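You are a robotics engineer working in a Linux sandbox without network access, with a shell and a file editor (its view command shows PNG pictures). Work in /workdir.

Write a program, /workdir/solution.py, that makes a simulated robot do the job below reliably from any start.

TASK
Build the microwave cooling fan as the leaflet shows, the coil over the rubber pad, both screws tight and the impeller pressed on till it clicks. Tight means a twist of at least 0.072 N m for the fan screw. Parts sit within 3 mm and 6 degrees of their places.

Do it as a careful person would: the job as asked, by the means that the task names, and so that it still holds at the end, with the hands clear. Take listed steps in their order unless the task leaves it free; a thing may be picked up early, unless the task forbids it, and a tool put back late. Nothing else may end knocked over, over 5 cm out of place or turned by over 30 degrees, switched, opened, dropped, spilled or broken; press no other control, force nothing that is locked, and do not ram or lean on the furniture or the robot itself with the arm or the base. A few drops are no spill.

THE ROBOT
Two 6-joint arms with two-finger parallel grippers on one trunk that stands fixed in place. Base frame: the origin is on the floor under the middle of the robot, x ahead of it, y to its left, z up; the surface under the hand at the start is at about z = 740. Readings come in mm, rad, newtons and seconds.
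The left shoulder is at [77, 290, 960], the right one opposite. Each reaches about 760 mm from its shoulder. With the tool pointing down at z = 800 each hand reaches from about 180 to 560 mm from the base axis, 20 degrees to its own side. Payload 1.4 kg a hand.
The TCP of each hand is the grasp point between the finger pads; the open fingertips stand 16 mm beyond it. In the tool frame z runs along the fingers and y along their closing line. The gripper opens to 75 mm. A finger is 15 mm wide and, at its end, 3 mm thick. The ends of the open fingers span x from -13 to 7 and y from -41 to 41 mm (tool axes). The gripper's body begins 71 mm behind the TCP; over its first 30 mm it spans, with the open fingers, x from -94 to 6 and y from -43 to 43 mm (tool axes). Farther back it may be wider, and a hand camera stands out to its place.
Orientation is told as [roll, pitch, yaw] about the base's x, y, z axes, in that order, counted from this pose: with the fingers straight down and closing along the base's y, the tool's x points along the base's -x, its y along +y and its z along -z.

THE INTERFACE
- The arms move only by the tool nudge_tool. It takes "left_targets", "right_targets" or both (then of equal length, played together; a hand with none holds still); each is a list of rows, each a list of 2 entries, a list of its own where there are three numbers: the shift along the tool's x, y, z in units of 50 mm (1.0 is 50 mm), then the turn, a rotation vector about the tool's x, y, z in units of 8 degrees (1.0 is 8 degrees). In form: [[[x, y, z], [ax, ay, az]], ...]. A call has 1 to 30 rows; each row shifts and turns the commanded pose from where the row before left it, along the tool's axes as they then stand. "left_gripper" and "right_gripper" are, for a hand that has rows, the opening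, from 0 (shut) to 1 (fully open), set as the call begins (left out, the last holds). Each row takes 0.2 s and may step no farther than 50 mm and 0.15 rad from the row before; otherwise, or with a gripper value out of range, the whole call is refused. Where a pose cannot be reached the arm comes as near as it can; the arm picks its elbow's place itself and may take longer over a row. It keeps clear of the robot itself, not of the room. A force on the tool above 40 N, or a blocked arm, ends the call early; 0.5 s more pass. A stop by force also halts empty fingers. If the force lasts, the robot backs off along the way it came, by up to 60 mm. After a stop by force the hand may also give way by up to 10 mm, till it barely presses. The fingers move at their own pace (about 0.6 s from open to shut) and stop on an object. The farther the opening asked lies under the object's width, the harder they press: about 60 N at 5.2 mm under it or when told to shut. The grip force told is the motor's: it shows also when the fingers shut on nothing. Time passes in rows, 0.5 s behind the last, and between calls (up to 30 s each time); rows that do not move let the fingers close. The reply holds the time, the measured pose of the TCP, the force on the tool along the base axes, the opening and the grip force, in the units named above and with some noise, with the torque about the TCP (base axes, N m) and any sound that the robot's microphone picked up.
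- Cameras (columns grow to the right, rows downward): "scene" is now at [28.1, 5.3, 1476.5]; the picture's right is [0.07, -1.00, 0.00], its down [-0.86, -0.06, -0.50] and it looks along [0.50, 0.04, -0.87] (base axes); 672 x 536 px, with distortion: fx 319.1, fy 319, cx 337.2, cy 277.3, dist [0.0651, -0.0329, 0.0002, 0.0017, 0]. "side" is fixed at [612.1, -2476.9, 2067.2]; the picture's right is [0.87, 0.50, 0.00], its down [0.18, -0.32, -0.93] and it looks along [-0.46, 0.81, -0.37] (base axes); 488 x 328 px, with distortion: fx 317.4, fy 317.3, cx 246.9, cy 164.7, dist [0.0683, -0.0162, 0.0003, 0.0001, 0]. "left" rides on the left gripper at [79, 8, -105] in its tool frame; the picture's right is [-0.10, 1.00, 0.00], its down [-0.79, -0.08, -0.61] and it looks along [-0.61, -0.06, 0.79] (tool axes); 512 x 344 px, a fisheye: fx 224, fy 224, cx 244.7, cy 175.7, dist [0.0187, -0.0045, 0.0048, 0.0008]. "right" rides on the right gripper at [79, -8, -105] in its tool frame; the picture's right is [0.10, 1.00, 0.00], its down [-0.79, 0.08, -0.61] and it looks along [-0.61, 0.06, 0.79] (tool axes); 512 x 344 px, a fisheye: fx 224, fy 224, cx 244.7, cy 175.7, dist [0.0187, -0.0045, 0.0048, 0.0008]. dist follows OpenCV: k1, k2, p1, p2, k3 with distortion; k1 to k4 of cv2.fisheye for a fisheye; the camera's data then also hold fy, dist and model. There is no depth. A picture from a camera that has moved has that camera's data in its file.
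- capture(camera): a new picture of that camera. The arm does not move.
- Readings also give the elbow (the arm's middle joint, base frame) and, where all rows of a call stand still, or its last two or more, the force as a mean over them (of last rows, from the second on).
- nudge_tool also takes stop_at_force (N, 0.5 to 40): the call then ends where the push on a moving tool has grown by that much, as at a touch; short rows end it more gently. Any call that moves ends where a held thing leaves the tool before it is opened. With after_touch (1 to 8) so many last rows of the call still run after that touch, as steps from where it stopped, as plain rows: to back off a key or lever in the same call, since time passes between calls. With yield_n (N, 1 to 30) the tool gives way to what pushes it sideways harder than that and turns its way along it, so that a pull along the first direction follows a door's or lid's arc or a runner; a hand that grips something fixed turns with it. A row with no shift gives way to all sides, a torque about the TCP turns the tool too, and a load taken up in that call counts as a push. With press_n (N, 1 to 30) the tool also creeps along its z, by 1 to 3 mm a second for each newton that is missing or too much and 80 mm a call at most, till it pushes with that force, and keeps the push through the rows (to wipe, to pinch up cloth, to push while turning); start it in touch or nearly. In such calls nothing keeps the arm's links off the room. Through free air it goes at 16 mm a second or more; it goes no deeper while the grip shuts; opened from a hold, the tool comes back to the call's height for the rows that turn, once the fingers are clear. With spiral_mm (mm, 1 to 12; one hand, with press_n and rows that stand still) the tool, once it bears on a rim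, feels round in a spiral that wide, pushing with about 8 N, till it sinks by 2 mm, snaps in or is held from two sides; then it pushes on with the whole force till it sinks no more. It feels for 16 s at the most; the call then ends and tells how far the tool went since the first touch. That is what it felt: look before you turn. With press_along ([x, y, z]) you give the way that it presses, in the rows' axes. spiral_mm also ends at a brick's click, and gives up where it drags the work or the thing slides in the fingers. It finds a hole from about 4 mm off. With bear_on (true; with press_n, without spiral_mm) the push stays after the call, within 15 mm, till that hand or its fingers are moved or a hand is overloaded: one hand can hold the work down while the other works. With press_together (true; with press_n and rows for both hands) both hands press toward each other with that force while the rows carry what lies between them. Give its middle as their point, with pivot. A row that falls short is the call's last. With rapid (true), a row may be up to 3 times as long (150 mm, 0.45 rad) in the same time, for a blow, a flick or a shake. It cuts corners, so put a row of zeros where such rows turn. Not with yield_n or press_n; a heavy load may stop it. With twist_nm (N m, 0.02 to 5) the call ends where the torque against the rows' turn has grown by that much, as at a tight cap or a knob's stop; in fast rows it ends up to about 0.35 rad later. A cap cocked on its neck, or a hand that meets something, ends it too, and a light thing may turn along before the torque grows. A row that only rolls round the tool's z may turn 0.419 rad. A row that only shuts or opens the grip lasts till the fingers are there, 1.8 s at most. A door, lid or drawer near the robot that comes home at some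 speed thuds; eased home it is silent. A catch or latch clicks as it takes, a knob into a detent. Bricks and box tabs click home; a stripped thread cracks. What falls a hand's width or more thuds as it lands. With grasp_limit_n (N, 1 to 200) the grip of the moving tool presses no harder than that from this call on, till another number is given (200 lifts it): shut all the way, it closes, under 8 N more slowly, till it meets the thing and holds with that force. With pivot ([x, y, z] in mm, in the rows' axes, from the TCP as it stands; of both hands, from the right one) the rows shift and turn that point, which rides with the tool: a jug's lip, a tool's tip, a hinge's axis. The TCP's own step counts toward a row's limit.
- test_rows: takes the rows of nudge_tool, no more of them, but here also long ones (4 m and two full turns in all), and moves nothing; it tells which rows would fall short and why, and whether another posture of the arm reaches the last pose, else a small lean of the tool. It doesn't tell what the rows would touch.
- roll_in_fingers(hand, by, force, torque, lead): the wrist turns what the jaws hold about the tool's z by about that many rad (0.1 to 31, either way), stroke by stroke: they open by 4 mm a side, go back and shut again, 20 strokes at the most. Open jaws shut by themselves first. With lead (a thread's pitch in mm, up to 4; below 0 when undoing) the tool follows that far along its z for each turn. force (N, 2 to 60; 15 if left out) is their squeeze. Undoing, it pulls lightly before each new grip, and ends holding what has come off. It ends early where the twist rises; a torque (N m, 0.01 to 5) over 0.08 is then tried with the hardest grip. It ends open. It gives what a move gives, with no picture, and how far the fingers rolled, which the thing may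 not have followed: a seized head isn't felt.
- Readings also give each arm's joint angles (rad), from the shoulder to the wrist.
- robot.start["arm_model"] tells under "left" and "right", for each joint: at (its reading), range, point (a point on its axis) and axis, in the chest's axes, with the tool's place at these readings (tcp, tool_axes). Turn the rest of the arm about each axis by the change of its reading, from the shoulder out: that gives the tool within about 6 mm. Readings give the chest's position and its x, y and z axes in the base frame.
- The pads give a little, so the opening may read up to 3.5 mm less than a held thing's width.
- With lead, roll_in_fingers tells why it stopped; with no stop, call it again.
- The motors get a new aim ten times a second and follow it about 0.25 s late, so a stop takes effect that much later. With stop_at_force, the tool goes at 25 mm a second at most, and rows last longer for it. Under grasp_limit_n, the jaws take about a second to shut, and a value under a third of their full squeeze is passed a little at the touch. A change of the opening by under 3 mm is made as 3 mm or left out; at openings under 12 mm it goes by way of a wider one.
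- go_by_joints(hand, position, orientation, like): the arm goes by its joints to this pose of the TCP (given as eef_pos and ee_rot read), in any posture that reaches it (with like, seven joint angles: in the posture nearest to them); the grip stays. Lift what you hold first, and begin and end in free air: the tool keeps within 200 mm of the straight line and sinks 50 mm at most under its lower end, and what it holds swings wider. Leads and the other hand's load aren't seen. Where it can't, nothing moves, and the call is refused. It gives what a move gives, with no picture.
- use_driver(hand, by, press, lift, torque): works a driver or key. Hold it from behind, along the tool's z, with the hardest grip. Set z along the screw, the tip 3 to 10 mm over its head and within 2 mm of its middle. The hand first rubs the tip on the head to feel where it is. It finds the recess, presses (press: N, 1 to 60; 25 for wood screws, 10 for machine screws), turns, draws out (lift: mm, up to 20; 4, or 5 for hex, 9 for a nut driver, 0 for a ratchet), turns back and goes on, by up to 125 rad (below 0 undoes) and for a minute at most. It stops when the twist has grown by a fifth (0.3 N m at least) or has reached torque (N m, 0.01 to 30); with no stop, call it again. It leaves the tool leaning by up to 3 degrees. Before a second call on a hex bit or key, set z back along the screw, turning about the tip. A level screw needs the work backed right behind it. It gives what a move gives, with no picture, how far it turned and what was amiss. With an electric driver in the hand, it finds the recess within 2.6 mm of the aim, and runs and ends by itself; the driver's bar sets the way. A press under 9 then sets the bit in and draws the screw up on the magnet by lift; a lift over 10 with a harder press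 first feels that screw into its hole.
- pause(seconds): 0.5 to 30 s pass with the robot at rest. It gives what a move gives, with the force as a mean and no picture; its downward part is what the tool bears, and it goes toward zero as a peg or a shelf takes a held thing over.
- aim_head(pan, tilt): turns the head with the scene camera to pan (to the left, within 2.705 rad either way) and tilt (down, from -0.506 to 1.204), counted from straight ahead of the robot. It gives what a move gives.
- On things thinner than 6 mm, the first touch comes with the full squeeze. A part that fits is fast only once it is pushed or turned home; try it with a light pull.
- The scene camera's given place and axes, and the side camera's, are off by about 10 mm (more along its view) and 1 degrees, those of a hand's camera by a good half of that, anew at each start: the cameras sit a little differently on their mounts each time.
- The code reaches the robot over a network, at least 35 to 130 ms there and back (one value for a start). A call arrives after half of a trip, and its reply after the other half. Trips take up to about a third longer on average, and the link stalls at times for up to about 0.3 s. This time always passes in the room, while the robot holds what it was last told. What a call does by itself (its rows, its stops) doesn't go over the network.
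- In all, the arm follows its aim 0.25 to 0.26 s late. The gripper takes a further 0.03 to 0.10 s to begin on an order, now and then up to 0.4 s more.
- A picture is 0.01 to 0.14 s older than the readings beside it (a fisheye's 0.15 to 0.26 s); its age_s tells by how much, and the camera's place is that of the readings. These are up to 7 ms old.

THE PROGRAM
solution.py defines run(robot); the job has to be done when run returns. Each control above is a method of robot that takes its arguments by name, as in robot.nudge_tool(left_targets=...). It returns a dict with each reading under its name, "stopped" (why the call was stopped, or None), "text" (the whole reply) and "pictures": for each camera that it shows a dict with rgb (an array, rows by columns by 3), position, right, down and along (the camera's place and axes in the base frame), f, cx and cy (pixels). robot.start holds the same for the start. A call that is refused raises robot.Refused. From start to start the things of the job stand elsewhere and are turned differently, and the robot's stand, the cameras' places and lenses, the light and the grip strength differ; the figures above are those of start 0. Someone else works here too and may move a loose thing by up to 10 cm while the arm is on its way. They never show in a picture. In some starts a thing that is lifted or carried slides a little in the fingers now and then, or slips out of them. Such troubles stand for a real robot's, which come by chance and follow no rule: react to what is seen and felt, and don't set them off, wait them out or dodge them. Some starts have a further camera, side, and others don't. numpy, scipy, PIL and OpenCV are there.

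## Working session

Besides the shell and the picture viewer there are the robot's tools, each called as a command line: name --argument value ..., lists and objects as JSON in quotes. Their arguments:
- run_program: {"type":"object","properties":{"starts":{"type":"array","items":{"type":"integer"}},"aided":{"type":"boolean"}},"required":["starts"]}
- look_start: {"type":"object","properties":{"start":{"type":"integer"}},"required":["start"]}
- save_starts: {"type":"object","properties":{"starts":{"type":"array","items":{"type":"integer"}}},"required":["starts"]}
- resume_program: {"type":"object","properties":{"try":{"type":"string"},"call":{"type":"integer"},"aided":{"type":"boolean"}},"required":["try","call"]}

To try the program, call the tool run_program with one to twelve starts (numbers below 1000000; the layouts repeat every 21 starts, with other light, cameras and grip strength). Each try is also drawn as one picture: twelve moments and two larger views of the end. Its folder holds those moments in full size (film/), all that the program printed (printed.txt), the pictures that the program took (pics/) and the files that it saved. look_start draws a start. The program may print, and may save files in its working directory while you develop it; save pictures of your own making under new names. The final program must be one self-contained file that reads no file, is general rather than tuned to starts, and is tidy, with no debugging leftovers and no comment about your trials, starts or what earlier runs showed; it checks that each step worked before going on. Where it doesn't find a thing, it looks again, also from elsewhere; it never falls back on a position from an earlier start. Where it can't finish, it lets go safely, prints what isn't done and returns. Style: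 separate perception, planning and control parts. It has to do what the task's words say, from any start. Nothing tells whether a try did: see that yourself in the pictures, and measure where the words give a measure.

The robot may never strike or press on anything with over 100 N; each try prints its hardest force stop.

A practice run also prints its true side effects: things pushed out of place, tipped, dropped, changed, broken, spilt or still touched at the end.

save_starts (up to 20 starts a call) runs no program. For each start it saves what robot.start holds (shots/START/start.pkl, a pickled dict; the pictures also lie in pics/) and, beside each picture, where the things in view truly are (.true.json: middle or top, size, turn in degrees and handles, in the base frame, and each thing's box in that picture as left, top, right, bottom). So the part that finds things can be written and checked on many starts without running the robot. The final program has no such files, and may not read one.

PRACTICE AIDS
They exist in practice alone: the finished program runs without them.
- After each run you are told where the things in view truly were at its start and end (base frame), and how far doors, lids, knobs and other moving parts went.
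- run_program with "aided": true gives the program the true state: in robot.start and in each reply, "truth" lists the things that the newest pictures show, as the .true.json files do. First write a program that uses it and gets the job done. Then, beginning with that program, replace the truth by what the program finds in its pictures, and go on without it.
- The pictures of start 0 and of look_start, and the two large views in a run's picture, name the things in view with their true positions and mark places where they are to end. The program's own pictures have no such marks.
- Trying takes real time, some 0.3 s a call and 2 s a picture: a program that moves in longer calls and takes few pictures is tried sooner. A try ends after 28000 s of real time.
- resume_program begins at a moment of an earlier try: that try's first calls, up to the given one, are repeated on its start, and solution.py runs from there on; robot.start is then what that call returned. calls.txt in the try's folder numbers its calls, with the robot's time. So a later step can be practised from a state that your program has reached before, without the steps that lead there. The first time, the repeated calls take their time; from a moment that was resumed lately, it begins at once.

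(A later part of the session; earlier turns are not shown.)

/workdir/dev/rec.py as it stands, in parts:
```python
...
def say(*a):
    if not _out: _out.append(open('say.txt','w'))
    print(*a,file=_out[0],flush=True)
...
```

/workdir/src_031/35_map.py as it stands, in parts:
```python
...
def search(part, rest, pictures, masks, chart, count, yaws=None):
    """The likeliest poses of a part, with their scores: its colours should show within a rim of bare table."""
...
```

```bash
cd /workdir; cat src/50_plan.py | sed -n 1,330p
```

```text
# ======================================================================
# Planning: free space
# ======================================================================

class Relief:
    """The heights of all that stands on the bench, to keep the hands clear of it."""

    # Grades of clearance: the room (mm) round the fingers and round the hand's casing.
    GRADES = ((1.5, 5.0), (3.0, 8.0), (5.0, 12.0), (8.0, 16.0))
    PENALTY = np.array([np.inf, 3.0, 1.2, 0.3, 0.0])

    def __init__(self, things, clutter, vacated=None):
        self.heights = clutter.copy()
        for thing in things:
            points = apply(thing.frame, thing.part.shape.skin)
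            np.maximum.at(self.heights, BENCH.cells(points), points[:, 2].astype(np.float32))
        if vacated is not None:
            footprint = np.zeros(BENCH.size, np.uint8)
            cells = BENCH.cells(apply(vacated.frame, vacated.part.shape.skin))
            footprint[cells] = 1
            self.heights[footprint > 0] = 0

    @lru_cache(maxsize=12)
    def widened(self, room):
        return cv2.dilate(self.heights, BENCH.disc(room + 0.6))

    def clears(self, points, room, headroom=0.25):
        """Whether points have this room beside them, and a share of it under them."""
        return (points[..., 2] > self.widened(room)[BENCH.cells(points)] + headroom * room).all(-1)

    def grade(self, tools, opening):
        """From 0, where the hand would hit something, to 4, where it has ample room."""
        fingers, casing = apply(tools, Hand.finger_points(round(opening))), apply(tools, Hand.casing_points())
        above = casing[..., 2].min(-1) - TABLE_Z
        return sum(self.clears(fingers, near) & self.clears(casing, far, 0.8) & (above > far) for near, far in self.GRADES)


SHOULDER = np.eye(6)[1]
FOLDED = (-0.14, 2.06, 1.12, np.pi / 2, 0.0)


def joint_line(start, end):
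    return np.linspace(start, end, 3 + int(np.abs(end - start).max() / 0.05))


def straight(calibration, start, end):
    """Joint angles along a straight line of the hand, or None where it is out of reach."""
    twist = to_twist(inverse(start) @ end)
    shares = np.linspace(0, 1, 3 + int(max(norm(twist[:3]), 300 * norm(twist[3:])) / 8))
    path, margins = calibration.joints(np.array([blend(start, end, share) for share in shares]))
    return path if margins.min() > 0.01 else None


def raised(calibration, tool, height):
    """The pose this much higher: straight up as far as that is in easy reach, and the rest by the shoulder."""
    shares = np.linspace(1, 0, 9)
    joints, margins = calibration.joints(np.array([moved(tool, share * height * UP) for share in shares]))
    k = np.argmax(margins >= min(margins[-1], 0.07))
    return calibration.tool(joints[k] + SHOULDER * (1 - shares[k]) * height / calibration.kinematics.jacobian(joints[k])[2, 1])


def plan_transit(calibration, relief, start, end, opening, load=None):
    """A way from one posture to another that keeps the hand and its load over everything, or else the highest way."""
    def is_free(path, grade, room):
        tools = moved(calibration.tool(path), -0.8 * (room - 2) * UP)
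        points = apply(tools, Hand.finger_points(round(opening))[::9] if load is None else load.points)
        return (calibration.kinematics.margin(path).min() > least_margin and relief.grade(tools, opening).min() >= grade
                and relief.clears(points, room).all() and points[..., 2].min() > TABLE_Z + room)

    def ways(detour):
        for first, second in sorted(itertools.product((0.0, 0.08, 0.16, 0.28, 0.45), repeat=2), key=sum):
            stops = [start, start - first * SHOULDER, *detour, end - second * SHOULDER, end]
            up, *across, down = (joint_line(*pair) for pair in zip(stops, stops[1:]))
            yield up, np.vstack(across), down

    least_margin = min(0.015, *calibration.kinematics.margin(np.array([start, end]))) - 0.008
    folded = [np.r_[np.clip(q[0], -0.9, 0.9), FOLDED] for q in (start, end)]
    for (grade, room), detour in itertools.product(((4, 14.0), (2, 8.0), (1, 2.0)), ([], folded)):
        for up, across, down in ways(detour):
            if is_free(across, grade, room) and (grade == 1 or is_free(np.vstack([up[1:], down[:-1]]), 1, 2.0)):
                return np.vstack([up, across, down])
    say('    NO FREE WAY') #DBG
    return np.vstack(max(ways(folded), key=lambda way: np.minimum(calibration.kinematics.margin(way[1]), 0).sum() * 1e3
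                         + calibration.tool(way[1])[:, 2, 3].min()))


def plan_view(arm, target, relief, distance, earlier=()):
    """A posture in which the camera looks at the target, as unlike the earlier postures as may be; or None."""
    tools = (turn(2, HEADINGS)[:, None] @ turn(1, np.arange(-1.0, 0.4, 0.15)) @ TOOL_DOWN).reshape(-1, 4, 4)
    sight = unit(np.array([-0.2, 0.0, 1.0]))
    tools[:, :3, 3] = target - apply(tools, arm.calibration.mount[:3, 3] + distance * sight)
    joints, margins = arm.calibration.joints(tools)
    costs = 2 + 2 * (tools[:, 2, :3] @ sight) + 0.1 * norm(joints - arm.joints) + 0.03 / np.maximum(margins, 0.01)
    if len(earlier):
        costs -= np.minimum(norm((joints[:, None] - earlier) * (2, 1, 1, 1, 1, 0.5)).min(1), 1.5)
    usable = (margins > 0.08) & (Hand.lowest(tools, Hand.FULL_OPENING) > TABLE_Z + 35)
    if usable.any():
        usable[usable] = relief.grade(moved(tools[usable], -20 * UP), Hand.FULL_OPENING) == 4
    return joints[usable][costs[usable].argmin()] if usable.any() else None


# ======================================================================
# Planning: grasps
# ======================================================================

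@dataclass
class Grasp:
    """How a hand takes a thing: the thing's pose in the tool's frame, and how wide the fingers come."""

    arm: object
    thing: Thing
    grip: Grip
    in_hand: np.ndarray
    on_table: bool = False
    askew: float = 0.0
    opening: float = 0.0
    cost: float = 0.0

    @property
    def tool(self):
        return self.thing.frame @ inverse(self.in_hand)

    @property
    def bend(self):
        return self.arm.kinematics.bend(self.arm.calibration.joints(self.tool)[0])

    @property
    def span(self):
        """How wide the thing is between the open fingers."""
        points = apply(self.in_hand, self.thing.part.shape.skin)
        return 2 * np.abs(points[np.abs(points[:, 0]) < 10, 1]).max() if self.askew else self.grip.width

    @property
    def held(self):
        """The thing's pose in the tool's frame once the fingers are shut."""
        return self.grip.squared(self.in_hand) if self.askew else self.in_hand


@dataclass
class Transfer:
    """A grasp and the pose to which it brings the thing: into its slot, or to a better place on the table.

    A grasp without a grip drags the thing there.
    """

    grasp: Grasp
    goal: np.ndarray
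    cost: float
    relay: bool = False


PITCHES = np.r_[-0.8, -0.76, np.arange(-0.7, 0.65, 0.1), 0.66, 0.7]
MOST_TILT = 0.83
PICK_HOVER = 32.0
PLACE_HOVER = 20.0
RELEASE_ROOM = 7.0
DRAG = 45.0
HAUL = 96.0
TRAILING_LENGTH = 120.0
ROTOR_BERTH = 26.0
SCREWING_REACH = 495.0
HANDY_SPOT = np.array([340.0, 0.0])


def closing_lines(frame, grip, rough):
    """The ways in which the pads may close."""
    if grip.axis is None:
        lines = np.c_[np.cos(HEADINGS), np.sin(HEADINGS)] @ frame[:3, :2].T
    else:
        lines = frame[:3, grip.axis] * np.array([[1]] if grip.one_way and not rough else [[1], [-1]])
    return lines[np.abs(lines[:, 2]) < 0.45]


def list_grasps(arm, thing, rough):
    grasps = []
    for grip in thing.part.grips:
        for askew, line in itertools.product(lattice(0.25, grip.swivel * rough)[:, 0], closing_lines(thing.frame, grip, rough)):
            line = apply(turn(2, askew), line)
            down = unit(line * line[2] - UP)
            point = thing.middle if askew else apply(thing.frame, grip.point)
            tools = pose(np.c_[np.cross(line, down), line, down], point) @ turn(1, PITCHES) @ shift(*-Hand.PAD)
            depths = TABLE_Z - Hand.lowest(tools, grip.width)
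            grasps += [Grasp(arm, thing, grip, inverse(moved(tool, depth * UP * (depth > -2))) @ thing.frame, depth > -2, askew)
                       for tool, depth in zip(tools, depths)]
    return grasps


def posture_cost(arm, tools, rise, precise=False):
    """What speaks against these poses of the hand, each with the line above it; infinite if out of reach."""
    joints, margins = arm.calibration.joints(tools)
    above, margins_above = arm.calibration.joints(moved(tools, rise * UP))
    margins = np.minimum(margins, margins_above)
    tilt = np.arccos(np.clip(-tools[..., 2, 2], -1, 1))
    stretch = np.maximum(1 - np.minimum(arm.kinematics.bend(joints), arm.kinematics.bend(above)) / 0.7, 0)
    wrung = np.maximum(np.abs(joints[..., 5]) - 1.6, 0)
    costs = 0.04 / np.maximum(margins, 0.025) + tilt ** 2 + (16 if precise else 4) * stretch ** 2 + 20 * wrung ** 2 + mishap_cost(arm, joints)
    return np.where(margins > 0.025, costs, np.inf), joints


def mishap_cost(arm, joints):
    """Grows for postures like those in which something has gone wrong."""
    return sum(2.5 * np.exp(-norm((joints - mishap) / (0.15, 0.3, 0.5, 0.4, 0.4, 0.6)) ** 2) for mishap in arm.mishaps)


def usable_grasps(arm, thing, relief, rough=False):
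    """The grasps that this arm reaches, each with the opening that leaves most room."""
    usable = []
    for (grip, askew), group in itertools.groupby(list_grasps(arm, thing, rough), lambda grasp: (grasp.grip, grasp.askew)):
        grasps = list(group)
        tools = thing.frame @ inverse(np.array([grasp.in_hand for grasp in grasps]))
        costs = posture_cost(arm, tools, PICK_HOVER)[0] + grip.cost + abs(askew)
        if thing.part is SCREW:
            rays = unit(thing.middle - (tools @ arm.calibration.mount)[:, :3, 3])
            costs += 6 * np.maximum(np.abs(rays @ thing.frame[:3, 2]) - 0.5, 0) + 4 * bool(askew)
        near = np.flatnonzero(np.isfinite(costs))
        if len(near):
            openings = np.minimum(grasps[0].span + np.array([22, 15, 10]), Hand.FULL_OPENING)
            penalties = np.array([Relief.PENALTY[relief.grade(moved(tools[near], 2 * UP), opening)] for opening in openings])
            usable += [replace(grasps[i], opening=openings[each.argmin()], cost=costs[i] + each.min())
                       for i, each in zip(near, penalties.T) if np.isfinite(each.min())]
    return usable


def plan_transfer(grasps, goals, relief, rise, goal_costs=0.0, precise=False):
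    """The best pair of a grasp, all being by one arm, and a goal pose of the thing; or None."""
    if not grasps:
        return None
    tools = goals @ inverse(np.array([grasp.held for grasp in grasps]))[:, None]
    costs, joints = posture_cost(grasps[0].arm, tools, rise, precise)
    costs += np.array([grasp.cost for grasp in grasps])[:, None] + goal_costs
    if precise:
        tilts = np.arccos(np.clip(-tools[..., 2, 2], -1, 1))
        steep = np.maximum(tilts - 0.45, 0) * (grasps[0].thing.part is not SCREW)
        costs += np.where(tilts < MOST_TILT, 0.6 * np.cos(joints[..., 5]) ** 2 + 18 * steep ** 2, np.inf)
    widths = np.array([grasp.grip.width for grasp in grasps])
    best = Transfer(None, None, np.inf)
    order = np.argsort(costs, axis=None)[:3000]
    for batch in np.array_split(order, 1 + len(order) // 100):
        rows, columns = np.unravel_index(batch, costs.shape)
        totals = costs[rows, columns]
        if not totals[0] < best.cost:
            break
        for width in set(widths[rows[np.isfinite(totals)]]):
            same = (widths[rows] == width) & np.isfinite(totals)
            opening = min(width + RELEASE_ROOM, Hand.FULL_OPENING)
            grades = relief.grade(moved(tools[rows[same], columns[same]], 4 * UP), opening)
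            totals[same] += Relief.PENALTY[grades] * (0.6 if precise else 1)
        k = totals.argmin()
        if totals[k] < best.cost:
            best = Transfer(grasps[rows[k]], goals[columns[k]], totals[k])
    return best if best.grasp else None


def plan_fitting(grasps, slot, bench, relief):
    """The best way to bring a thing straight into its slot, or None."""
    angles = np.arange(0, 2 * np.pi - 0.01, slot.part.period) if slot.part.keyed else HEADINGS
    rise = bench.top + PLACE_HOVER - slot.seat
    return plan_transfer(grasps, bench.base.frame @ slot.frame @ turn(2, angles), relief, rise, precise=True)


def free_spots(bench, relief, radius, count):
    """Roomy places on the bare table that both arms reach well."""
    centres = BENCH.centres()
    room = depth_inside(bench.bare & (relief.heights == 0)) - radius
    costs = norm(centres - HANDY_SPOT) / 120 - np.minimum(room, 45) / 15 + 100 * (room < 12)
    spots = []
    for _ in range(count):
        spots.append(centres[np.unravel_index(costs.argmin(), costs.shape)])
        costs[norm(centres - spots[-1]) < 110] = np.inf
    return spots


def lying(part, spot, yaw):
    """A part at rest on the table with its middle over this spot."""
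    thing = Thing(part, planar(0, 0, yaw) @ part.rest)
    return Thing(part, moved(thing.frame, np.r_[spot - thing.middle[:2], 0]))


def present_grasp(arm):
    return Grasp(arm, arm.load.at(arm.tool), arm.load.grip, arm.load.in_hand)


def plan_parking(arm, bench):
    """A pose on the bare table for the load of this arm, or else the place from which it was taken."""
    part, relief = arm.load.part, bench.relief()
    spots = free_spots(bench, relief, part.shape.ball[1], 3)
    goals = np.array([lying(part, spot, yaw).frame for spot in spots for yaw in HEADINGS])
    transfer = plan_transfer([present_grasp(arm)], goals, relief, PICK_HOVER)
    return transfer.goal if transfer else arm.load.origin


def plan_relay(grasp_sets, arms, bench, relief, slot):
    """The best way to set a thing down where it is easier to bring into its slot, or None."""
    part, goals, goal_costs = slot.part, [], []
    is_round = not part.keyed and lean(part.rest) < 1
    for spot in free_spots(bench, relief, part.shape.ball[1], 2):
        for index, yaw in enumerate(HEADINGS):
            thing = lying(part, spot, yaw)
            if index == 0 or not is_round:
                onward = cheapest(plan_fitting(usable_grasps(arm, thing, relief), slot, bench, relief) for arm in arms)
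            goals.append(thing.frame)
            goal_costs.append(2 * onward.cost if onward else 24.0)
    best = cheapest(plan_transfer(grasps, np.array(goals), relief, PICK_HOVER, np.array(goal_costs)) for grasps in grasp_sets)
    return best and replace(best, relay=True, cost=0.5 * best.cost + 0.7)


def plan_drag(arm, thing, relief):
    """The best way to pull a small thing nearer with the shut fingers, set down behind it; or None."""
    outward, skin = unit((thing.middle - arm.kinematics.root) * (1, 1, 0)), apply(thing.frame, thing.part.shape.skin)
    pulls = np.linspace(0, DRAG, 4)[:, None] * outward
    if thing.radius > 35 or not relief.clears(skin + UP - pulls[1:, None], 3.0).all():
        return None
    far_side = ((skin - thing.middle) @ outward).max()
    behind = planar(*(thing.middle + (far_side + 7) * outward)[:2], np.arctan2(outward[1], outward[0]))
    tools = behind @ turn(1, -np.arange(0.4, 1.0, 0.05))[:, None] @ turn(2, HEADINGS) @ TOOL_DOWN @ shift(0, 0, -Hand.TIP)
    tools = tools.reshape(-1, 4, 4)
    tools[:, 2, 3] += TABLE_Z - Hand.lowest(tools, 0)
    joints, margins = arm.calibration.joints(tools)
    grades = np.min([relief.grade(moved(tools, 2 * UP - pull), 0) for pull in pulls], 0)
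    costs = 0.1 / np.maximum(margins, 0.015) + tools[:, 2, 2] + Relief.PENALTY[grades] + mishap_cost(arm, joints)
    costs[margins < 0.015] = np.inf
    if np.isfinite(costs.min()):
        grasp = Grasp(arm, thing, None, inverse(tools[costs.argmin()]) @ thing.frame, on_table=True)
        return Transfer(grasp, moved(thing.frame, -pulls[-1]), costs.min(), relay=True)
    return None


def plan_gathering(arms, bench):
```

```bash
cd /workdir; cat src/24_parts.py; cat src/22_hand.py
```

```text
POST_X = 22.5
MOTOR_Y = -2.7
POST_TOP = 72.0
PLATE_X, PLATE_Y, PLATE_TOP = 69.2, 56.8, 12.0
SHANK = 13.0
SCREW_HEAD = 4.6


def base_shape():
    shape = Shape(spacing=4.0).block(list(itertools.product((-PLATE_X, PLATE_X), (-PLATE_Y, PLATE_Y), (0, PLATE_TOP))))
    shape.rectangle((-PLATE_X, PLATE_X), (-PLATE_Y, PLATE_Y), PLATE_TOP, rounding=3)
    shape.rectangle((-35.3, 35.3), (-50.9, -38.6), PLATE_TOP)
    shape.box((-11.7, 11.7), (24.7, 40.0), (PLATE_TOP, 33.3))
    for x in (-POST_X, POST_X):
        shape.cylinder(x, MOTOR_Y, (PLATE_TOP, POST_TOP), 3.95, hole=1.9)
    return shape


def ring_shape(radius, hole):
    return Shape(1.5).cylinder(0, 0, (0.5, 9.75), radius, hole)


def bridge_shape(hole):
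    shape = Shape().block(list(itertools.product((-29.5, 29.5), (-9, 9), (0, 8))))
    for z in (0, 8):
        shape.rectangle((-30.5, 30.5), (-9, 9), z, rounding=5.2)
        for quarter, (x, y) in enumerate(((1, 1), (-1, 1), (-1, -1), (1, -1))):
            shape.circle(25.3 * x, 3.8 * y, z, 5.2, arc=(quarter * np.pi / 2, (quarter + 1) * np.pi / 2))
    return shape.circle(-POST_X, 0, 8, hole).circle(POST_X, 0, 8, hole)


def rotor_shape():
    shape = Shape().circle(0, 0, 81.5, 2.2).circle(0, 0, 41, 12.4)
    for zs, radius in (((0, 13), 3), ((13, 21), 6.3), ((21, 40), 13.4), ((41, 48.5), 6.25), ((48.5, 80.6), 3.05)):
        shape.cylinder(0, 0, zs, radius)
    return shape


def stator_shape():
    shape = Shape(2.5).box((-29.5, 29.5), (-20.5, 19.6), (0.1, 18), rounding=1).circle(0, 0, 18, 14.9)
    for side in (-1, 1):
        shape.circle(side * POST_X, 0, 18, 4.4)
        shape.box(sorted((side * 19.2, side * 29.5)), (19.6, 41.5), (0, 17.6))
        shape.box(sorted((side * 16.5, side * 19.2)), (20.7, 48.3), (-6.3, 23.5))
        shape.line((side * 6.3, 25, 23.3), (side * 6.3, 42, 23.3))
    return shape.block(list(itertools.product((-16.5, 16.5), (22.7, 46.3), (-4.7, 23))))


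def screw_shape():
    return Shape(1.2).cylinder(0, 0, (0, SHANK), 2.2).cylinder(0, 0, (SHANK, SHANK + SCREW_HEAD), 4.3)


def impeller_shape():
    shape = Shape(3.0).cylinder(0, 0, (0, 26), 11.3)
    radii, angles, heights = np.array([(11.3, -0.61, 3.3), (29.4, -0.51, 3.3), (48.1, -0.40, 3.3), (52.2, -0.16, 6.6),
                                       (52.2, 0.21, 11.8), (48.4, 0.45, 15.1), (29.4, 0.40, 15.1), (11.3, 0.35, 15.1)]).T
    for blade in np.arange(5) * 0.4 * np.pi:
        outline = np.c_[radii * np.cos(angles + blade), radii * np.sin(angles + blade), heights]
        shape.line(*outline).block(np.vstack([outline - 1.5 * UP, outline - 2.0 * UP]))
    return shape


@dataclass(frozen=True)
class Grip:
    """Where the pads meet a part. The closing line is its x or y axis (0, 1), or any way across a round part.

    To merely bring the part nearer, a grip may be taken the other way round even if it is for one way only,
    and the line may be askew by the swivel: the part turns as the fingers shut.
    """

    point: tuple
    width: float
    axis: int = None
    cost: float = 0.0
    swivel: float = 0.0
    one_way: bool = False

    def squared(self, in_hand):
        """The part's pose in the tool's frame once the pads have centred it and squared it up."""
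        axes, closing = in_hand[:3, :3], np.array([0.0, 1.0, 0.0])
        across = unit(closing - axes[1, 2] * axes[:, 2]) if self.axis is None else axes[:, self.axis]
        squaring = unit(np.cross(across * np.sign(across[1]), closing)) * np.arccos(min(abs(across[1]), 1))
        point = apply(in_hand, self.point)
        return pose(rotation(squaring), point * (1, 0, 1)) @ shift(*-point) @ in_hand


@dataclass(frozen=True)
class Colour:
    """Ranges of brightness, redness and blueness, counted from the bare table's."""

    brightness: tuple = (-9, 9)
    redness: tuple = (-9, 9)
    blueness: tuple = (-9, 9)


BARE = Colour((-0.45, 0.3), (-0.05, 0.06), (-0.07, 0.055))
STEEL = Colour((-0.5, 9), (-0.18, 0), (0.12, 0.32))
IRON = Colour((-1.4, 0), (-0.18, 0.02), (0.08, 0.35))
GREY = Colour((-1.6, 9), (-0.16, 0.04), (0.04, 0.3))
CREAM = Colour((0.1, 9), (-0.16, 0), (0.05, 0.19))
BLACK = Colour((-9, -0.95), (-0.2, 0.15), (-0.1, 0.4))
BLUE = Colour(blueness=(0.33, 9))
RED = Colour(redness=(0.33, 9), blueness=(-0.15, 9))
WOOD = Colour((-0.8, 0.4), (0.08, 0.3), (-0.45, -0.1))
YELLOW = Colour(blueness=(-9, -0.3))


@dataclass(frozen=True)
class Patch:
    """A part's colour as seen from above, at which height it shows, and over which range of the part's y."""

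    colour: Colour
    height: float
    ys: tuple = (-99, 99)


@dataclass(eq=False)
class Part:
    """A kind of part. Its origin is the middle of its underside, where it meets its guide.

    The fingers shut on it with each of the squeezes (N) in turn. Its rest is how it lies on the table,
    unless it has fallen over.
    """

    name: str
    shape: Shape
    patches: tuple
    grips: tuple = ()
    period: float = 0.0
    mass: float = 0.01
    squeezes: tuple = (Hand.FULL_SQUEEZE,)
    rest: np.ndarray = field(default_factory=lambda: np.eye(4))
    fallen: tuple = ()

    @property
    def keyed(self):
        """Whether it has to be turned the right way to fit."""
        return self.period >= np.pi


BRIDGE_GRIPS = (Grip((0, 0, 4), 18, axis=1, swivel=1.0), Grip((0, 0, 4), 61, axis=0, cost=0.5))
RING_GRIPS = (Grip((0, 0, 5), 14),)
POST_GRIPS = tuple(Grip((x, MOTOR_Y, 65), 7.9) for x in (-POST_X, POST_X))

BASE = Part("base", base_shape(), (Patch(STEEL, PLATE_TOP),), POST_GRIPS, 2 * np.pi)
GROMMET = Part("grommet", ring_shape(8.9, 4.4), (Patch(BLACK, 6),), (Grip((0, 0, 5), 18),), squeezes=(10,))
SPACER = Part("spacer", ring_shape(6.8, 4.55), (Patch(YELLOW, 6),), RING_GRIPS)
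COLLAR = Part("collar", ring_shape(6.9, 3.5), (Patch(RED, 6),), RING_GRIPS)
FLAT_BRIDGE = Part("flat bridge", bridge_shape(4.5).circle(0, 0, 8, 5.6).circle(0, 0, 8, 3.4), (Patch(STEEL, 7),),
                   BRIDGE_GRIPS, np.pi, 0.03)
BLUE_BRIDGE = Part("blue bridge", bridge_shape(2.9).cylinder(0, 0, (8, 12), 7.8, hole=3.2), (Patch(BLUE, 7),),
                   BRIDGE_GRIPS, np.pi, 0.03)
ROTOR = Part("rotor", rotor_shape(), (Patch(GREY, 28), Patch(GREY, 37)), (Grip((0, 0, 60), 6),), mass=0.08,
             fallen=(shift(0, 0, 13.4) @ turn(1, np.pi / 2) @ shift(0, 0, -30),))
STATOR = Part("stator", stator_shape(), (Patch(IRON, 20, (-21, 18)), Patch(YELLOW, 27, (23, 45))),
              (Grip((0, 7, 10), 59, axis=0), Grip((0, 14, 10), 69, axis=1, cost=2.0)), 2 * np.pi, 0.3,
              rest=shift(0, 0, 3.0) @ turn(0, 0.145))
SCREW = Part("screw", screw_shape(), (Patch(GREY, 4),), (Grip((0, 0, 16.5), 8.6, axis=1, swivel=1.5, one_way=True),),
             squeezes=(5, Hand.FULL_SQUEEZE), rest=shift(0, 0, 3.6) @ turn(1, 1.38) @ shift(0, 0, -9))
IMPELLER = Part("impeller", impeller_shape(), (Patch(CREAM, 10),), (Grip((0, 0, 23), 22.6),), 0.4 * np.pi, 0.03)


@dataclass(frozen=True)
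class Slot:
    """A part's place: what guides it in, its x on the base, its height where it meets the guide and when home.

    Of the depths under the guide's top, down to the first the part may still rest on it, and from the second
    it is surely in. It may then meet a further guide.
    """

    part: Part
    guide: Part
    x: float
    entry: float
    seat: float
    depths: tuple = (4.5, 4.5)
    then: "Slot" = None

    @property
    def frame(self):
        return shift(self.x, MOTOR_Y, self.seat)


def on_both_posts(part, guide, *heights):
    return [Slot(part, guide, x, *heights) for x in (-POST_X, POST_X)]


SHAFT_TOP = 99.3
STATOR_TOP = 58.0
BRIDGE_TOP = 76.0
SCREW_HOME = 61.6
THREAD_PITCH = 0.8
LEAFLET = [
    *on_both_posts(GROMMET, BASE, POST_TOP, 12),
    Slot(FLAT_BRIDGE, BASE, 0, POST_TOP, 22),
    *on_both_posts(SPACER, BASE, POST_TOP, 30),
    Slot(ROTOR, FLAT_BRIDGE, 0, 30, 17.8),
    Slot(STATOR, BASE, 0, POST_TOP, 40),
    *on_both_posts(SPACER, BASE, POST_TOP, STATOR_TOP),
    Slot(BLUE_BRIDGE, ROTOR, 0, SHAFT_TOP, 68, then=Slot(BLUE_BRIDGE, BASE, 0, POST_TOP, 68, (0.8, 0.8))),
    *on_both_posts(SCREW, BLUE_BRIDGE, BRIDGE_TOP, 66, (2.0, 6.0)),
    Slot(COLLAR, ROTOR, 0, SHAFT_TOP, 80),
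    Slot(IMPELLER, ROTOR, 0, SHAFT_TOP, 90, (2.2, 2.2)),
]


@dataclass(eq=False)
class Thing:
    """One part, where it is thought to be."""

    part: Part
    frame: np.ndarray

    @property
    def middle(self):
        return apply(self.frame, self.part.shape.ball[0])

    @property
    def radius(self):
        return self.part.shape.ball[1]

    @property
    def has_heading(self):
        """Whether a turn about the vertical shows."""
        return self.part.period > 0 or lean(self.frame) > 1

    @property
    def upright(self):
        """A frame in the thing, at its middle, with the axes of the room."""
        return pose(self.frame[:3, :3].T, self.part.shape.ball[0])

    def swung(self, angles):
        """Twists of the thing about the vertical through its middle."""
        return self.upright @ turn(2, angles) @ inverse(self.upright)

class Hand:
    """The gripper in the tool's frame."""

    TIP = 16.0
    FRONT = 6.5
    BACK = -4.2
    SKIN = 1.0
    PAD = np.array([0.0, 0.0, 12.0])
    FULL_OPENING = 75.0
    FULL_SQUEEZE = 200.0
    # Up the finger: z, its thickness, the x of its back edge and how far its inner face recedes.
    PROFILE = np.array([[TIP, 2.65, BACK, 0.0], [4.0, 4.75, -15.5, 0.0], [-12.0, 7.55, -30.0, 0.9],
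                        [-29.0, 14.6, -45.2, 1.9], [-50.0, 23.2, -64.0, 3.0], [-58.0, 24.5, -72.0, 3.0]])
    CASING = [((-94, 7), (-45, 45), (-101, -70)), ((-78, -10), (-34, 34), (-235, -101)), ((-76, 7), (-45, 45), (-70, -57)),
              ((55, 102), (-31, 31), (-142, -90)), ((-10, 75), (-22, 22), (-150, -122))]
    CORNERS = np.array([corner for extent in CASING for corner in itertools.product(*extent)], float)

    @classmethod
    def finger(cls, opening, side, levels):
        """Corners of one finger, four at each of the chosen levels of the profile."""
        return np.array([[(x, side * (opening / 2 + y), z) for x, y in
                          ((cls.FRONT, gap), (cls.FRONT, thick), (back, thick), (back, gap))]
                         for z, thick, back, gap in cls.PROFILE[levels]])

    @classmethod
    @lru_cache(maxsize=64)
    def shape(cls, opening):
        shape = Shape()
        for side in (-1, 1):
            corners = cls.finger(opening, side, slice(None))
            shape.block(corners[:3].reshape(-1, 3)).block(corners[2:].reshape(-1, 3))
            shape.line(corners[0, 0], *corners[:5, 1])
            if opening > 30:
                shape.line(corners[0, 0], *corners[:4, 3])
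        wide = max(45, opening / 2 + 25)
        shape.block(list(itertools.product((-94, 7), (-wide, wide), (-72, -57))))
        shape.block(list(itertools.product((-12, 7), (-opening / 2 - 1, opening / 2 + 1), (-57, -45))))
        for extent in cls.CASING[:2]:
            shape.block(list(itertools.product(*extent)))
        return shape

    @classmethod
    @lru_cache(maxsize=64)
    def finger_points(cls, opening):
        """Points all over the fingers, densest at their ends."""
        points = []
        for side in (-1, 1):
            corners = cls.finger(opening, side, slice(None))
            for z in np.r_[16:-12:-4, -12:-60:-7.5]:
                ring = np.apply_along_axis(lambda c: np.interp(-z, -cls.PROFILE[:, 0], c), 0, corners)
                spacing = 4 + (cls.TIP - z) / 14
                points += [ring, *(between(a, b, spacing) for a, b in zip(ring, np.roll(ring, 1, 0)))]
        return np.vstack(points)

    @classmethod
    @lru_cache(maxsize=1)
    def casing_points(cls):
        points = []
        for extent in cls.CASING:
            grid = np.meshgrid(*(np.linspace(a, b, 2 + int((b - a) / 16)) for a, b in extent), indexing="ij")
            grid = np.stack(grid, -1).reshape(-1, 3)
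            points.append(grid[(grid[..., None] == extent).any((1, 2))])
        return np.vstack(points)

    @classmethod
    def lowest(cls, tools, opening):
        """The height of the lowest corner of the fingertips."""
        corners = np.vstack([cls.finger(opening, side, [0])[0] for side in (-1, 1)]) + (0, 0, cls.SKIN)
        return apply(tools, corners)[..., 2].min(-1)
```

```bash
cd /workdir; cat > dev/n6.py <<'E'
import re,glob,collections,numpy as np
S=collections.defaultdict(list); C=collections.defaultdict(list)
for f in sorted(glob.glob('runs/02[6-9]_*/say.txt')+glob.glob('runs/031_*/say.txt')):
    if '031_start366' in f: continue
    part=None;n=0
    for l in open(f):
        m=re.search(r'PLAN (\w+)',l)
        if m: part=m.group(1); n=0; stage='hover'
        if 'land [' in l: stage='low'
        m=re.search(r'\[(\d+)\] resight (grommet|spacer|collar|rotor) q([-\d.]+) .*colour ([\d.]+)',l)
        if m: S[m.group(2),stage].append((float(m.group(3)),float(m.group(4)),f[5:17],m.group(1)))
        m=re.search(r'closed ([\d.]+)',l)
        if m: C[part].append(float(m.group(1)))
for k,v in sorted(S.items()):
    v=sorted(v); print(k,len(v),'med',v[len(v)//2][:2],v[:7])
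for k,v in C.items(): print(k,len(v),np.percentile(v,[0,2,10,50,100]))
E
python dev/n6.py; cat dev/r7.py; sed -n '/^def search/,/^def /p' src/35_map.py; sed -n '/^def plan_gathering/,$p' src/50_plan.py
```

```text
('collar', 'hover') 51 med (0.76, 0.74) [(0.09, 0.0, '027_start296', '816'), (0.17, 0.0, '027_start296', '816'), (0.52, 0.73, '031_start360', '748'), (0.53, 0.73, '028_start321', '550'), (0.56, 0.71, '029_start341', '735'), (0.58, 0.77, '031_start368', '758'), (0.63, 0.68, '026_start250', '994')]
('collar', 'low') 106 med (0.71, 0.77) [(0.47, 0.62, '029_start341', '737'), (0.47, 0.62, '031_start360', '752'), (0.5, 0.73, '028_start321', '552'), (0.51, 0.64, '031_start360', '755'), (0.51, 0.65, '028_start318', '464'), (0.51, 0.77, '031_start368', '762'), (0.52, 0.79, '031_start364', '1061')]
('grommet', 'hover') 162 med (0.75, 0.74) [(0.06, 0.0, '029_start342', '159'), (0.12, 0.0, '028_start317', '103'), (0.18, 0.48, '026_start252', '110'), (0.2, 0.0, '027_start294', '122'), (0.21, 0.24, '027_start294', '122'), (0.21, 0.25, '027_start304', '107'), (0.21, 0.54, '027_start304', '107')]
('grommet', 'low') 317 med (0.68, 0.59) [(0.14, 0.01, '031_start367', '80'), (0.28, 0.39, '029_start342', '173'), (0.29, 0.36, '029_start336', '78'), (0.29, 0.48, '026_start233', '190'), (0.3, 0.6, '031_start367', '80'), (0.33, 0.37, '029_start342', '170'), (0.34, 0.61, '027_start294', '133')]
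('rotor', 'hover') 61 med (0.59, 0.51) [(0.11, 0.28, '029_start354', '301'), (0.13, 0.13, '029_start354', '291'), (0.14, 0.42, '029_start354', '301'), (0.16, 0.27, '029_start354', '291'), (0.18, 0.51, '029_start354', '311'), (0.2, 0.4, '029_start354', '311'), (0.49, 0.73, '028_start321', '293')]
('rotor', 'low') 57 med (0.59, 0.5) [(0.45, 0.7, '028_start333', '245'), (0.49, 0.51, '027_start314', '329'), (0.49, 0.52, '031_start368', '189'), (0.49, 0.66, '026_start257', '201'), (0.52, 0.37, '026_start268', '271'), (0.52, 0.45, '026_start251', '236'), (0.52, 0.47, '028_start335', '285')]
('spacer', 'hover') 253 med (0.67, 0.84) [(0.04, 0.0, '028_start325', '199'), (0.04, 0.0, '028_start325', '199'), (0.07, 0.0, '029_start341', '234'), (0.09, 0.0, '029_start341', '234'), (0.11, 0.0, '026_start257', '286'), (0.19, 0.24, '026_start257', '286'), (0.42, 0.53, '028_start327', '235')]
('spacer', 'low') 560 med (0.59, 0.75) [(0.28, 0.68, '028_start321', '265'), (0.31, 0.8, '029_start350', '192'), (0.32, 0.71, '028_start321', '243'), (0.32, 0.76, '026_start255', '306'), (0.32, 0.76, '029_start350', '190'), (0.33, 0.48, '026_start258', '347'), (0.33, 0.67, '028_start321', '274')]
grommet 126 [15.  15.3 15.6 16.  29.8]
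flat 65 [16.7 16.9 17.  17.2 60.5]
spacer 235 [11.8 12.  12.  12.2 12.6]
rotor 55 [4.8 4.8 4.8 4.9 5.2]
stator 95 [58.7 58.7 58.8 58.9 69. ]
blue 76 [17.1 17.2 17.2 17.4 60.8]
screw 242 [ 0.    0.    7.21  7.8  26.  ]
collar 43 [12.4   12.484 12.5   12.7   12.9  ]
impeller 42 [20.1   20.182 20.2   20.4   20.7  ]
haul 18 [7.3   7.334 7.4   7.6   7.8  ]
def run(robot):
    robot=Recorder(robot); ROBOT.append(robot); robot.first=288; CAP[0]=900
    crew=restore(robot,'/workdir/runs/029_start354/ck_5.pkl')
    for a in crew.arms: a.reply=robot.start
    try:
        persist(crew,fill,LEAFLET[5],attempts=5); report(robot)
    except Exception:
        import traceback; say('CRASH',traceback.format_exc()); report(robot)
    finally:
        for n,s,q,t in DBG: say('cand',n,'%.2f %.2f'%(s,q),t.middle,'lean %.1f'%lean(t.frame),t.frame[:2,2])
        checkpoint(robot,'end',crew); robot.save()
def search(part, rest, pictures, masks, chart, count, yaws=None):
    """The likeliest poses of a part, with their scores: its colours should show within a rim of bare table."""
    heights = [patch.height if rest is part.rest else rest[2, 3] + 3 for patch in part.patches]
    layers = [chart.fuse(pictures, masks, patch.colour, height) for patch, height in zip(part.patches, heights)]
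    bare, seen = chart.fuse(pictures, masks, BARE, heights[0])
    free = np.where(seen > 1e-3, bare, 0.6).astype(np.float32)
    if yaws is None:
        period = part.period if lean(rest) < 1 else 2 * np.pi
        yaws = np.arange(0, period, np.clip(6 / part.shape.ball[1], 0.12, 0.4)) if period else [0.0]
    skin, reach = part.shape.skin, norm(apply(rest, part.shape.skin)[:, :2]).max() + 10
    scores = np.ones((len(yaws), *chart.size), np.float32)
    for score, yaw in zip(scores, yaws):
        points = apply(turn(2, yaw) @ rest, skin)
        for patch, (layer, _) in zip(part.patches, layers):
            inside = chart.footprint(points[(skin[:, 1] > patch.ys[0]) & (skin[:, 1] < patch.ys[1])], reach)
            score *= mean_under(layer, inside) ** (1 / len(layers))
        whole = chart.footprint(points, reach)
        score *= mean_under(free, cv2.dilate(whole, chart.disc(9)) - cv2.dilate(whole, chart.disc(3))) ** min(2, 35 / reach)
    best, centres, found = scores.max(0), chart.centres(), []
    for _ in range(count):
        cell = np.unravel_index(best.argmax(), best.shape)
        found.append((best[cell], planar(*centres[cell], yaws[scores[:, cell[0], cell[1]].argmax()]) @ rest))
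        best[norm(centres - centres[cell]) < max(13, 0.7 * part.shape.ball[1])] = -1
    return found


def mean_under(layer, cells):
def plan_gathering(arms, bench):
    """A drag for a part that is out of easy reach, or will be once the assembly has grown; or None."""
    for thing in bench.loose:
        relief = bench.foreseen(thing.part).relief(thing, lenient=True)
        grasps = (grasp for arm in arms for grasp in usable_grasps(arm, thing, relief, rough=True))
        if not any(grasp.cost < 4.5 and grasp.bend > (0.7 if thing.radius < 12 else 0.55) for grasp in grasps):
            transfer = cheapest(plan_drag(arm, thing, bench.relief(thing, lenient=True)) for arm in arms)
            if transfer:
                return transfer
    return None


def hauled(base, post, pulls, swing):
    """The base's poses after these pulls on a post. It comes round to trail behind, by this share of a free plate's swing."""
    point = apply(base.frame, post.point)
    behind = base.frame[:3, 3] - point
    angles = wrap(np.arctan2(behind[1], behind[0]) - np.arctan2(-pulls[:, 1], -pulls[:, 0]))
    trailing = 2 * np.arctan(np.tan(angles / 2) * np.exp(-norm(pulls) / TRAILING_LENGTH))
    frames = turn(2, swing * (trailing - angles)) @ moved(base.frame, -point)
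    frames[:, :3, 3] += point + pulls
    return frames


def plan_pull(arms, bench, post):
    """The free pull on this post that best brings both screws' places within easy reach, and what it gains (mm)."""
    base, pulls, centres = bench.base, lattice(6, HAUL, HAUL, 0), BENCH.centres()
    outside = (np.abs(apply(inverse(base.frame), np.insert(centres, 2, TABLE_Z, -1)))[..., :2] - (PLATE_X, PLATE_Y)).max(-1)
    room = depth_inside(Relief(bench.loose, bench.clutter * (outside > 8)).heights == 0)
    for rotor in [thing for thing in bench.loose if thing.part is ROTOR]:
        room = np.minimum(room, norm(centres - rotor.middle[:2]) - ROTOR_BERTH)
    passable = (room > 8) | (outside < 3)
    plate = lattice(0.125, 1, 1, 0) * (PLATE_X, PLATE_Y, 0)
    free = np.all([passable[BENCH.cells(apply(hauled(base, post, share * pulls, swing), plate))].all(-1)
                   for share in np.linspace(0.12, 1.08, 9) for swing in (0.1, 0.6, 1.1)], 0)
    ends, stay = hauled(base, post, pulls, 0.6), norm(pulls).argmin()
    rooms = room[BENCH.cells(apply(ends, plate))].min(-1)
    posts = apply(ends, [grip.point for grip in POST_GRIPS])
    stretch = np.min([norm((posts - arm.kinematics.root)[..., :2]) for arm in arms], 0).max(-1) - SCREWING_REACH
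    costs = np.maximum(stretch, 0) + 0.1 * norm(pulls) + 1.5 * np.maximum(min(rooms[stay], 28) - rooms, 0)
    gains = (costs[stay] - costs) * (free & (norm(pulls) <= HAUL))
    return pulls[gains.argmax()], gains.max()


def plan_haul(arms, bench):
    """A grasp on a bare post that draws the base nearer, if the hands would have to stretch for its screws; or None."""
    base, options = bench.base, []
    relief, around = Relief(bench.things[1:], bench.clutter), Relief(bench.loose, bench.clutter)
    for arm in arms:
        post = min(POST_GRIPS, key=lambda grip: norm(apply(base.frame, grip.point) - arm.kinematics.root))
        pull, gain = plan_pull(arms, bench, post)
        if gain > 15:
            grasps = [grasp for grasp in usable_grasps(arm, base, relief) if grasp.grip is post]
            options.append(plan_transfer(grasps, moved(base.frame, pull)[None], around, PICK_HOVER, -gain / 40))
    return cheapest(options)


def plan_clearing(arms, bench, thing, reach):
    """The best way to move aside a heavier loose part that lies within this reach of a thing, or None."""
    points = apply(thing.frame, thing.part.shape.skin[::5])
    for other in bench.loose:
        if other.part.mass > thing.part.mass and other.part.shape.distance(apply(inverse(other.frame), points)).min() < reach:
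            relief, slot = bench.relief(other, lenient=True), next(slot for slot in LEAFLET if slot.part is other.part)
            transfer = plan_relay([usable_grasps(arm, other, relief, rough=True) for arm in arms], arms, bench, relief, slot)
            if transfer:
                return transfer
    return None


def plan_taking(arms, bench, things, slot, detours):
    """The best way to bring one of these things into the slot, or to a better place unless it has had its detours; or None."""
    options = []
    for lenient, relay in itertools.product((False, True), repeat=2):
        for thing in things:
            relief = bench.relief(thing, lenient)
            sets = [usable_grasps(arm, thing, relief, rough=relay) for arm in arms]
            best = (plan_relay(sets, arms, bench, relief, slot) if relay and any(sets) else
                    cheapest(plan_fitting(grasps, slot, bench, relief) for grasps in sets))
            options.append(best and replace(best, cost=best.cost + lenient + 1.5 * detours * relay))
        if cheapest(options) and cheapest(options).cost < 2.2 + 1.5 * relay + lenient:
            break
    return cheapest(options)


def plan_fetch(arms, bench, slot, detours):
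    """The best next move toward filling a slot, or None. What lies on the part is moved off it first."""
    things = [thing for thing in bench.loose if thing.part is slot.part]
    return (cheapest(plan_clearing(arms, bench, thing, 1.0) for thing in things)
            or plan_taking(arms, bench, things, slot, detours)
            or cheapest(plan_drag(arm, thing, bench.relief(thing, lenient=True)) for arm in arms for thing in things)
            or cheapest(plan_clearing(arms, bench, thing, 50.0) for thing in things))


def cheapest(transfers):
    return min(filter(None, transfers), key=lambda transfer: transfer.cost, default=None)


def least_seen(arm, bench, pictures):
    """The place on this arm's side of the bench where one more picture adds most."""
    centres = BENCH.centres()
    sharpness = np.sqrt(BENCH.fuse(pictures, [picture.clear for picture in pictures], BARE, 1)[1])
    table = (cv2.blur(bench.bare.astype(np.float32), (41, 41)) > 0.4) & (norm(centres - bench.base.middle[:2]) < 440)
    own = table & (centres[..., 1] * np.sign(arm.kinematics.root[1]) > -20)
    gain = cv2.blur(own * np.maximum(1 - sharpness, 0) ** 2, (111, 111))
    gain[~own | (norm(centres - arm.kinematics.root[:2]) > 640)] = 0
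    return np.r_[centres[np.unravel_index(gain.argmax(), gain.shape)], TABLE_Z]
```

```bash
cd /workdir; cat >> dev/n6.py <<'E'
print([x for x in sorted(S['grommet','hover']) if x[0]<0.55])
print(sorted(c for c in C['screw'] if 0<c<7.2))
E
python dev/n6.py | tail -2; grep -n "class Gone" -A8 src/00_head.py; cat dev/load.py | head -40; ls runs/031_start366/ | head -30
```

```text
[(0.06, 0.0, '029_start342', '159'), (0.12, 0.0, '028_start317', '103'), (0.18, 0.48, '026_start252', '110'), (0.2, 0.0, '027_start294', '122'), (0.21, 0.24, '027_start294', '122'), (0.21, 0.25, '027_start304', '107'), (0.21, 0.54, '027_start304', '107'), (0.23, 0.57, '031_start367', '116'), (0.24, 0.0, '028_start317', '103'), (0.25, 0.0, '029_start342', '159'), (0.25, 0.38, '027_start304', '131'), (0.25, 0.55, '031_start367', '114'), (0.26, 0.39, '027_start304', '141'), (0.29, 0.56, '027_start294', '79'), (0.31, 0.57, '031_start367', '114'), (0.33, 0.51, '027_start304', '131'), (0.33, 0.7, '027_start304', '116'), (0.45, 0.66, '027_start294', '131'), (0.46, 0.69, '029_start354', '145'), (0.46, 0.7, '027_start294', '71'), (0.52, 0.67, '028_start321', '168'), (0.52, 0.67, '028_start333', '121'), (0.52, 0.69, '028_start315', '71')]
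[0.2, 0.5, 2.4, 2.4, 2.4, 2.4, 2.5, 2.6, 2.6, 2.6, 2.7, 2.7, 2.9, 3.6, 6.9]
37:class Gone(Failed):
38-    """A thing is not where it was last seen."""
39-
40-    def __init__(self, thing):
41-        super().__init__(f"the {thing.part.name} is not where it was")
42-        self.thing = thing
43-
44-
45-# ======================================================================
import runpy,sys
exec(open('/workdir/solution.py').read())
if 'Recorder' not in globals(): exec(open('/workdir/dev/rec.py').read())
exec(open('/workdir/dev/tools.py').read())
def rundir(run): return f'/workdir/runs/{run}' if _os.path.isdir(f'/workdir/runs/{run}') else glob.glob(f'/workdir/runs/{run}*')[0]
def runlog(run): return pickle.load(open(rundir(run)+'/log.pkl','rb'))
def ck(run,name): return restore(None,rundir(run)+f'/ck_{name}.pkl')
calls.txt
ck_0.pkl
ck_1.pkl
ck_end.pkl
ck_g.pkl
film
film.png
log.pkl
pics
printed.txt
say.txt
seen
solution.py
```

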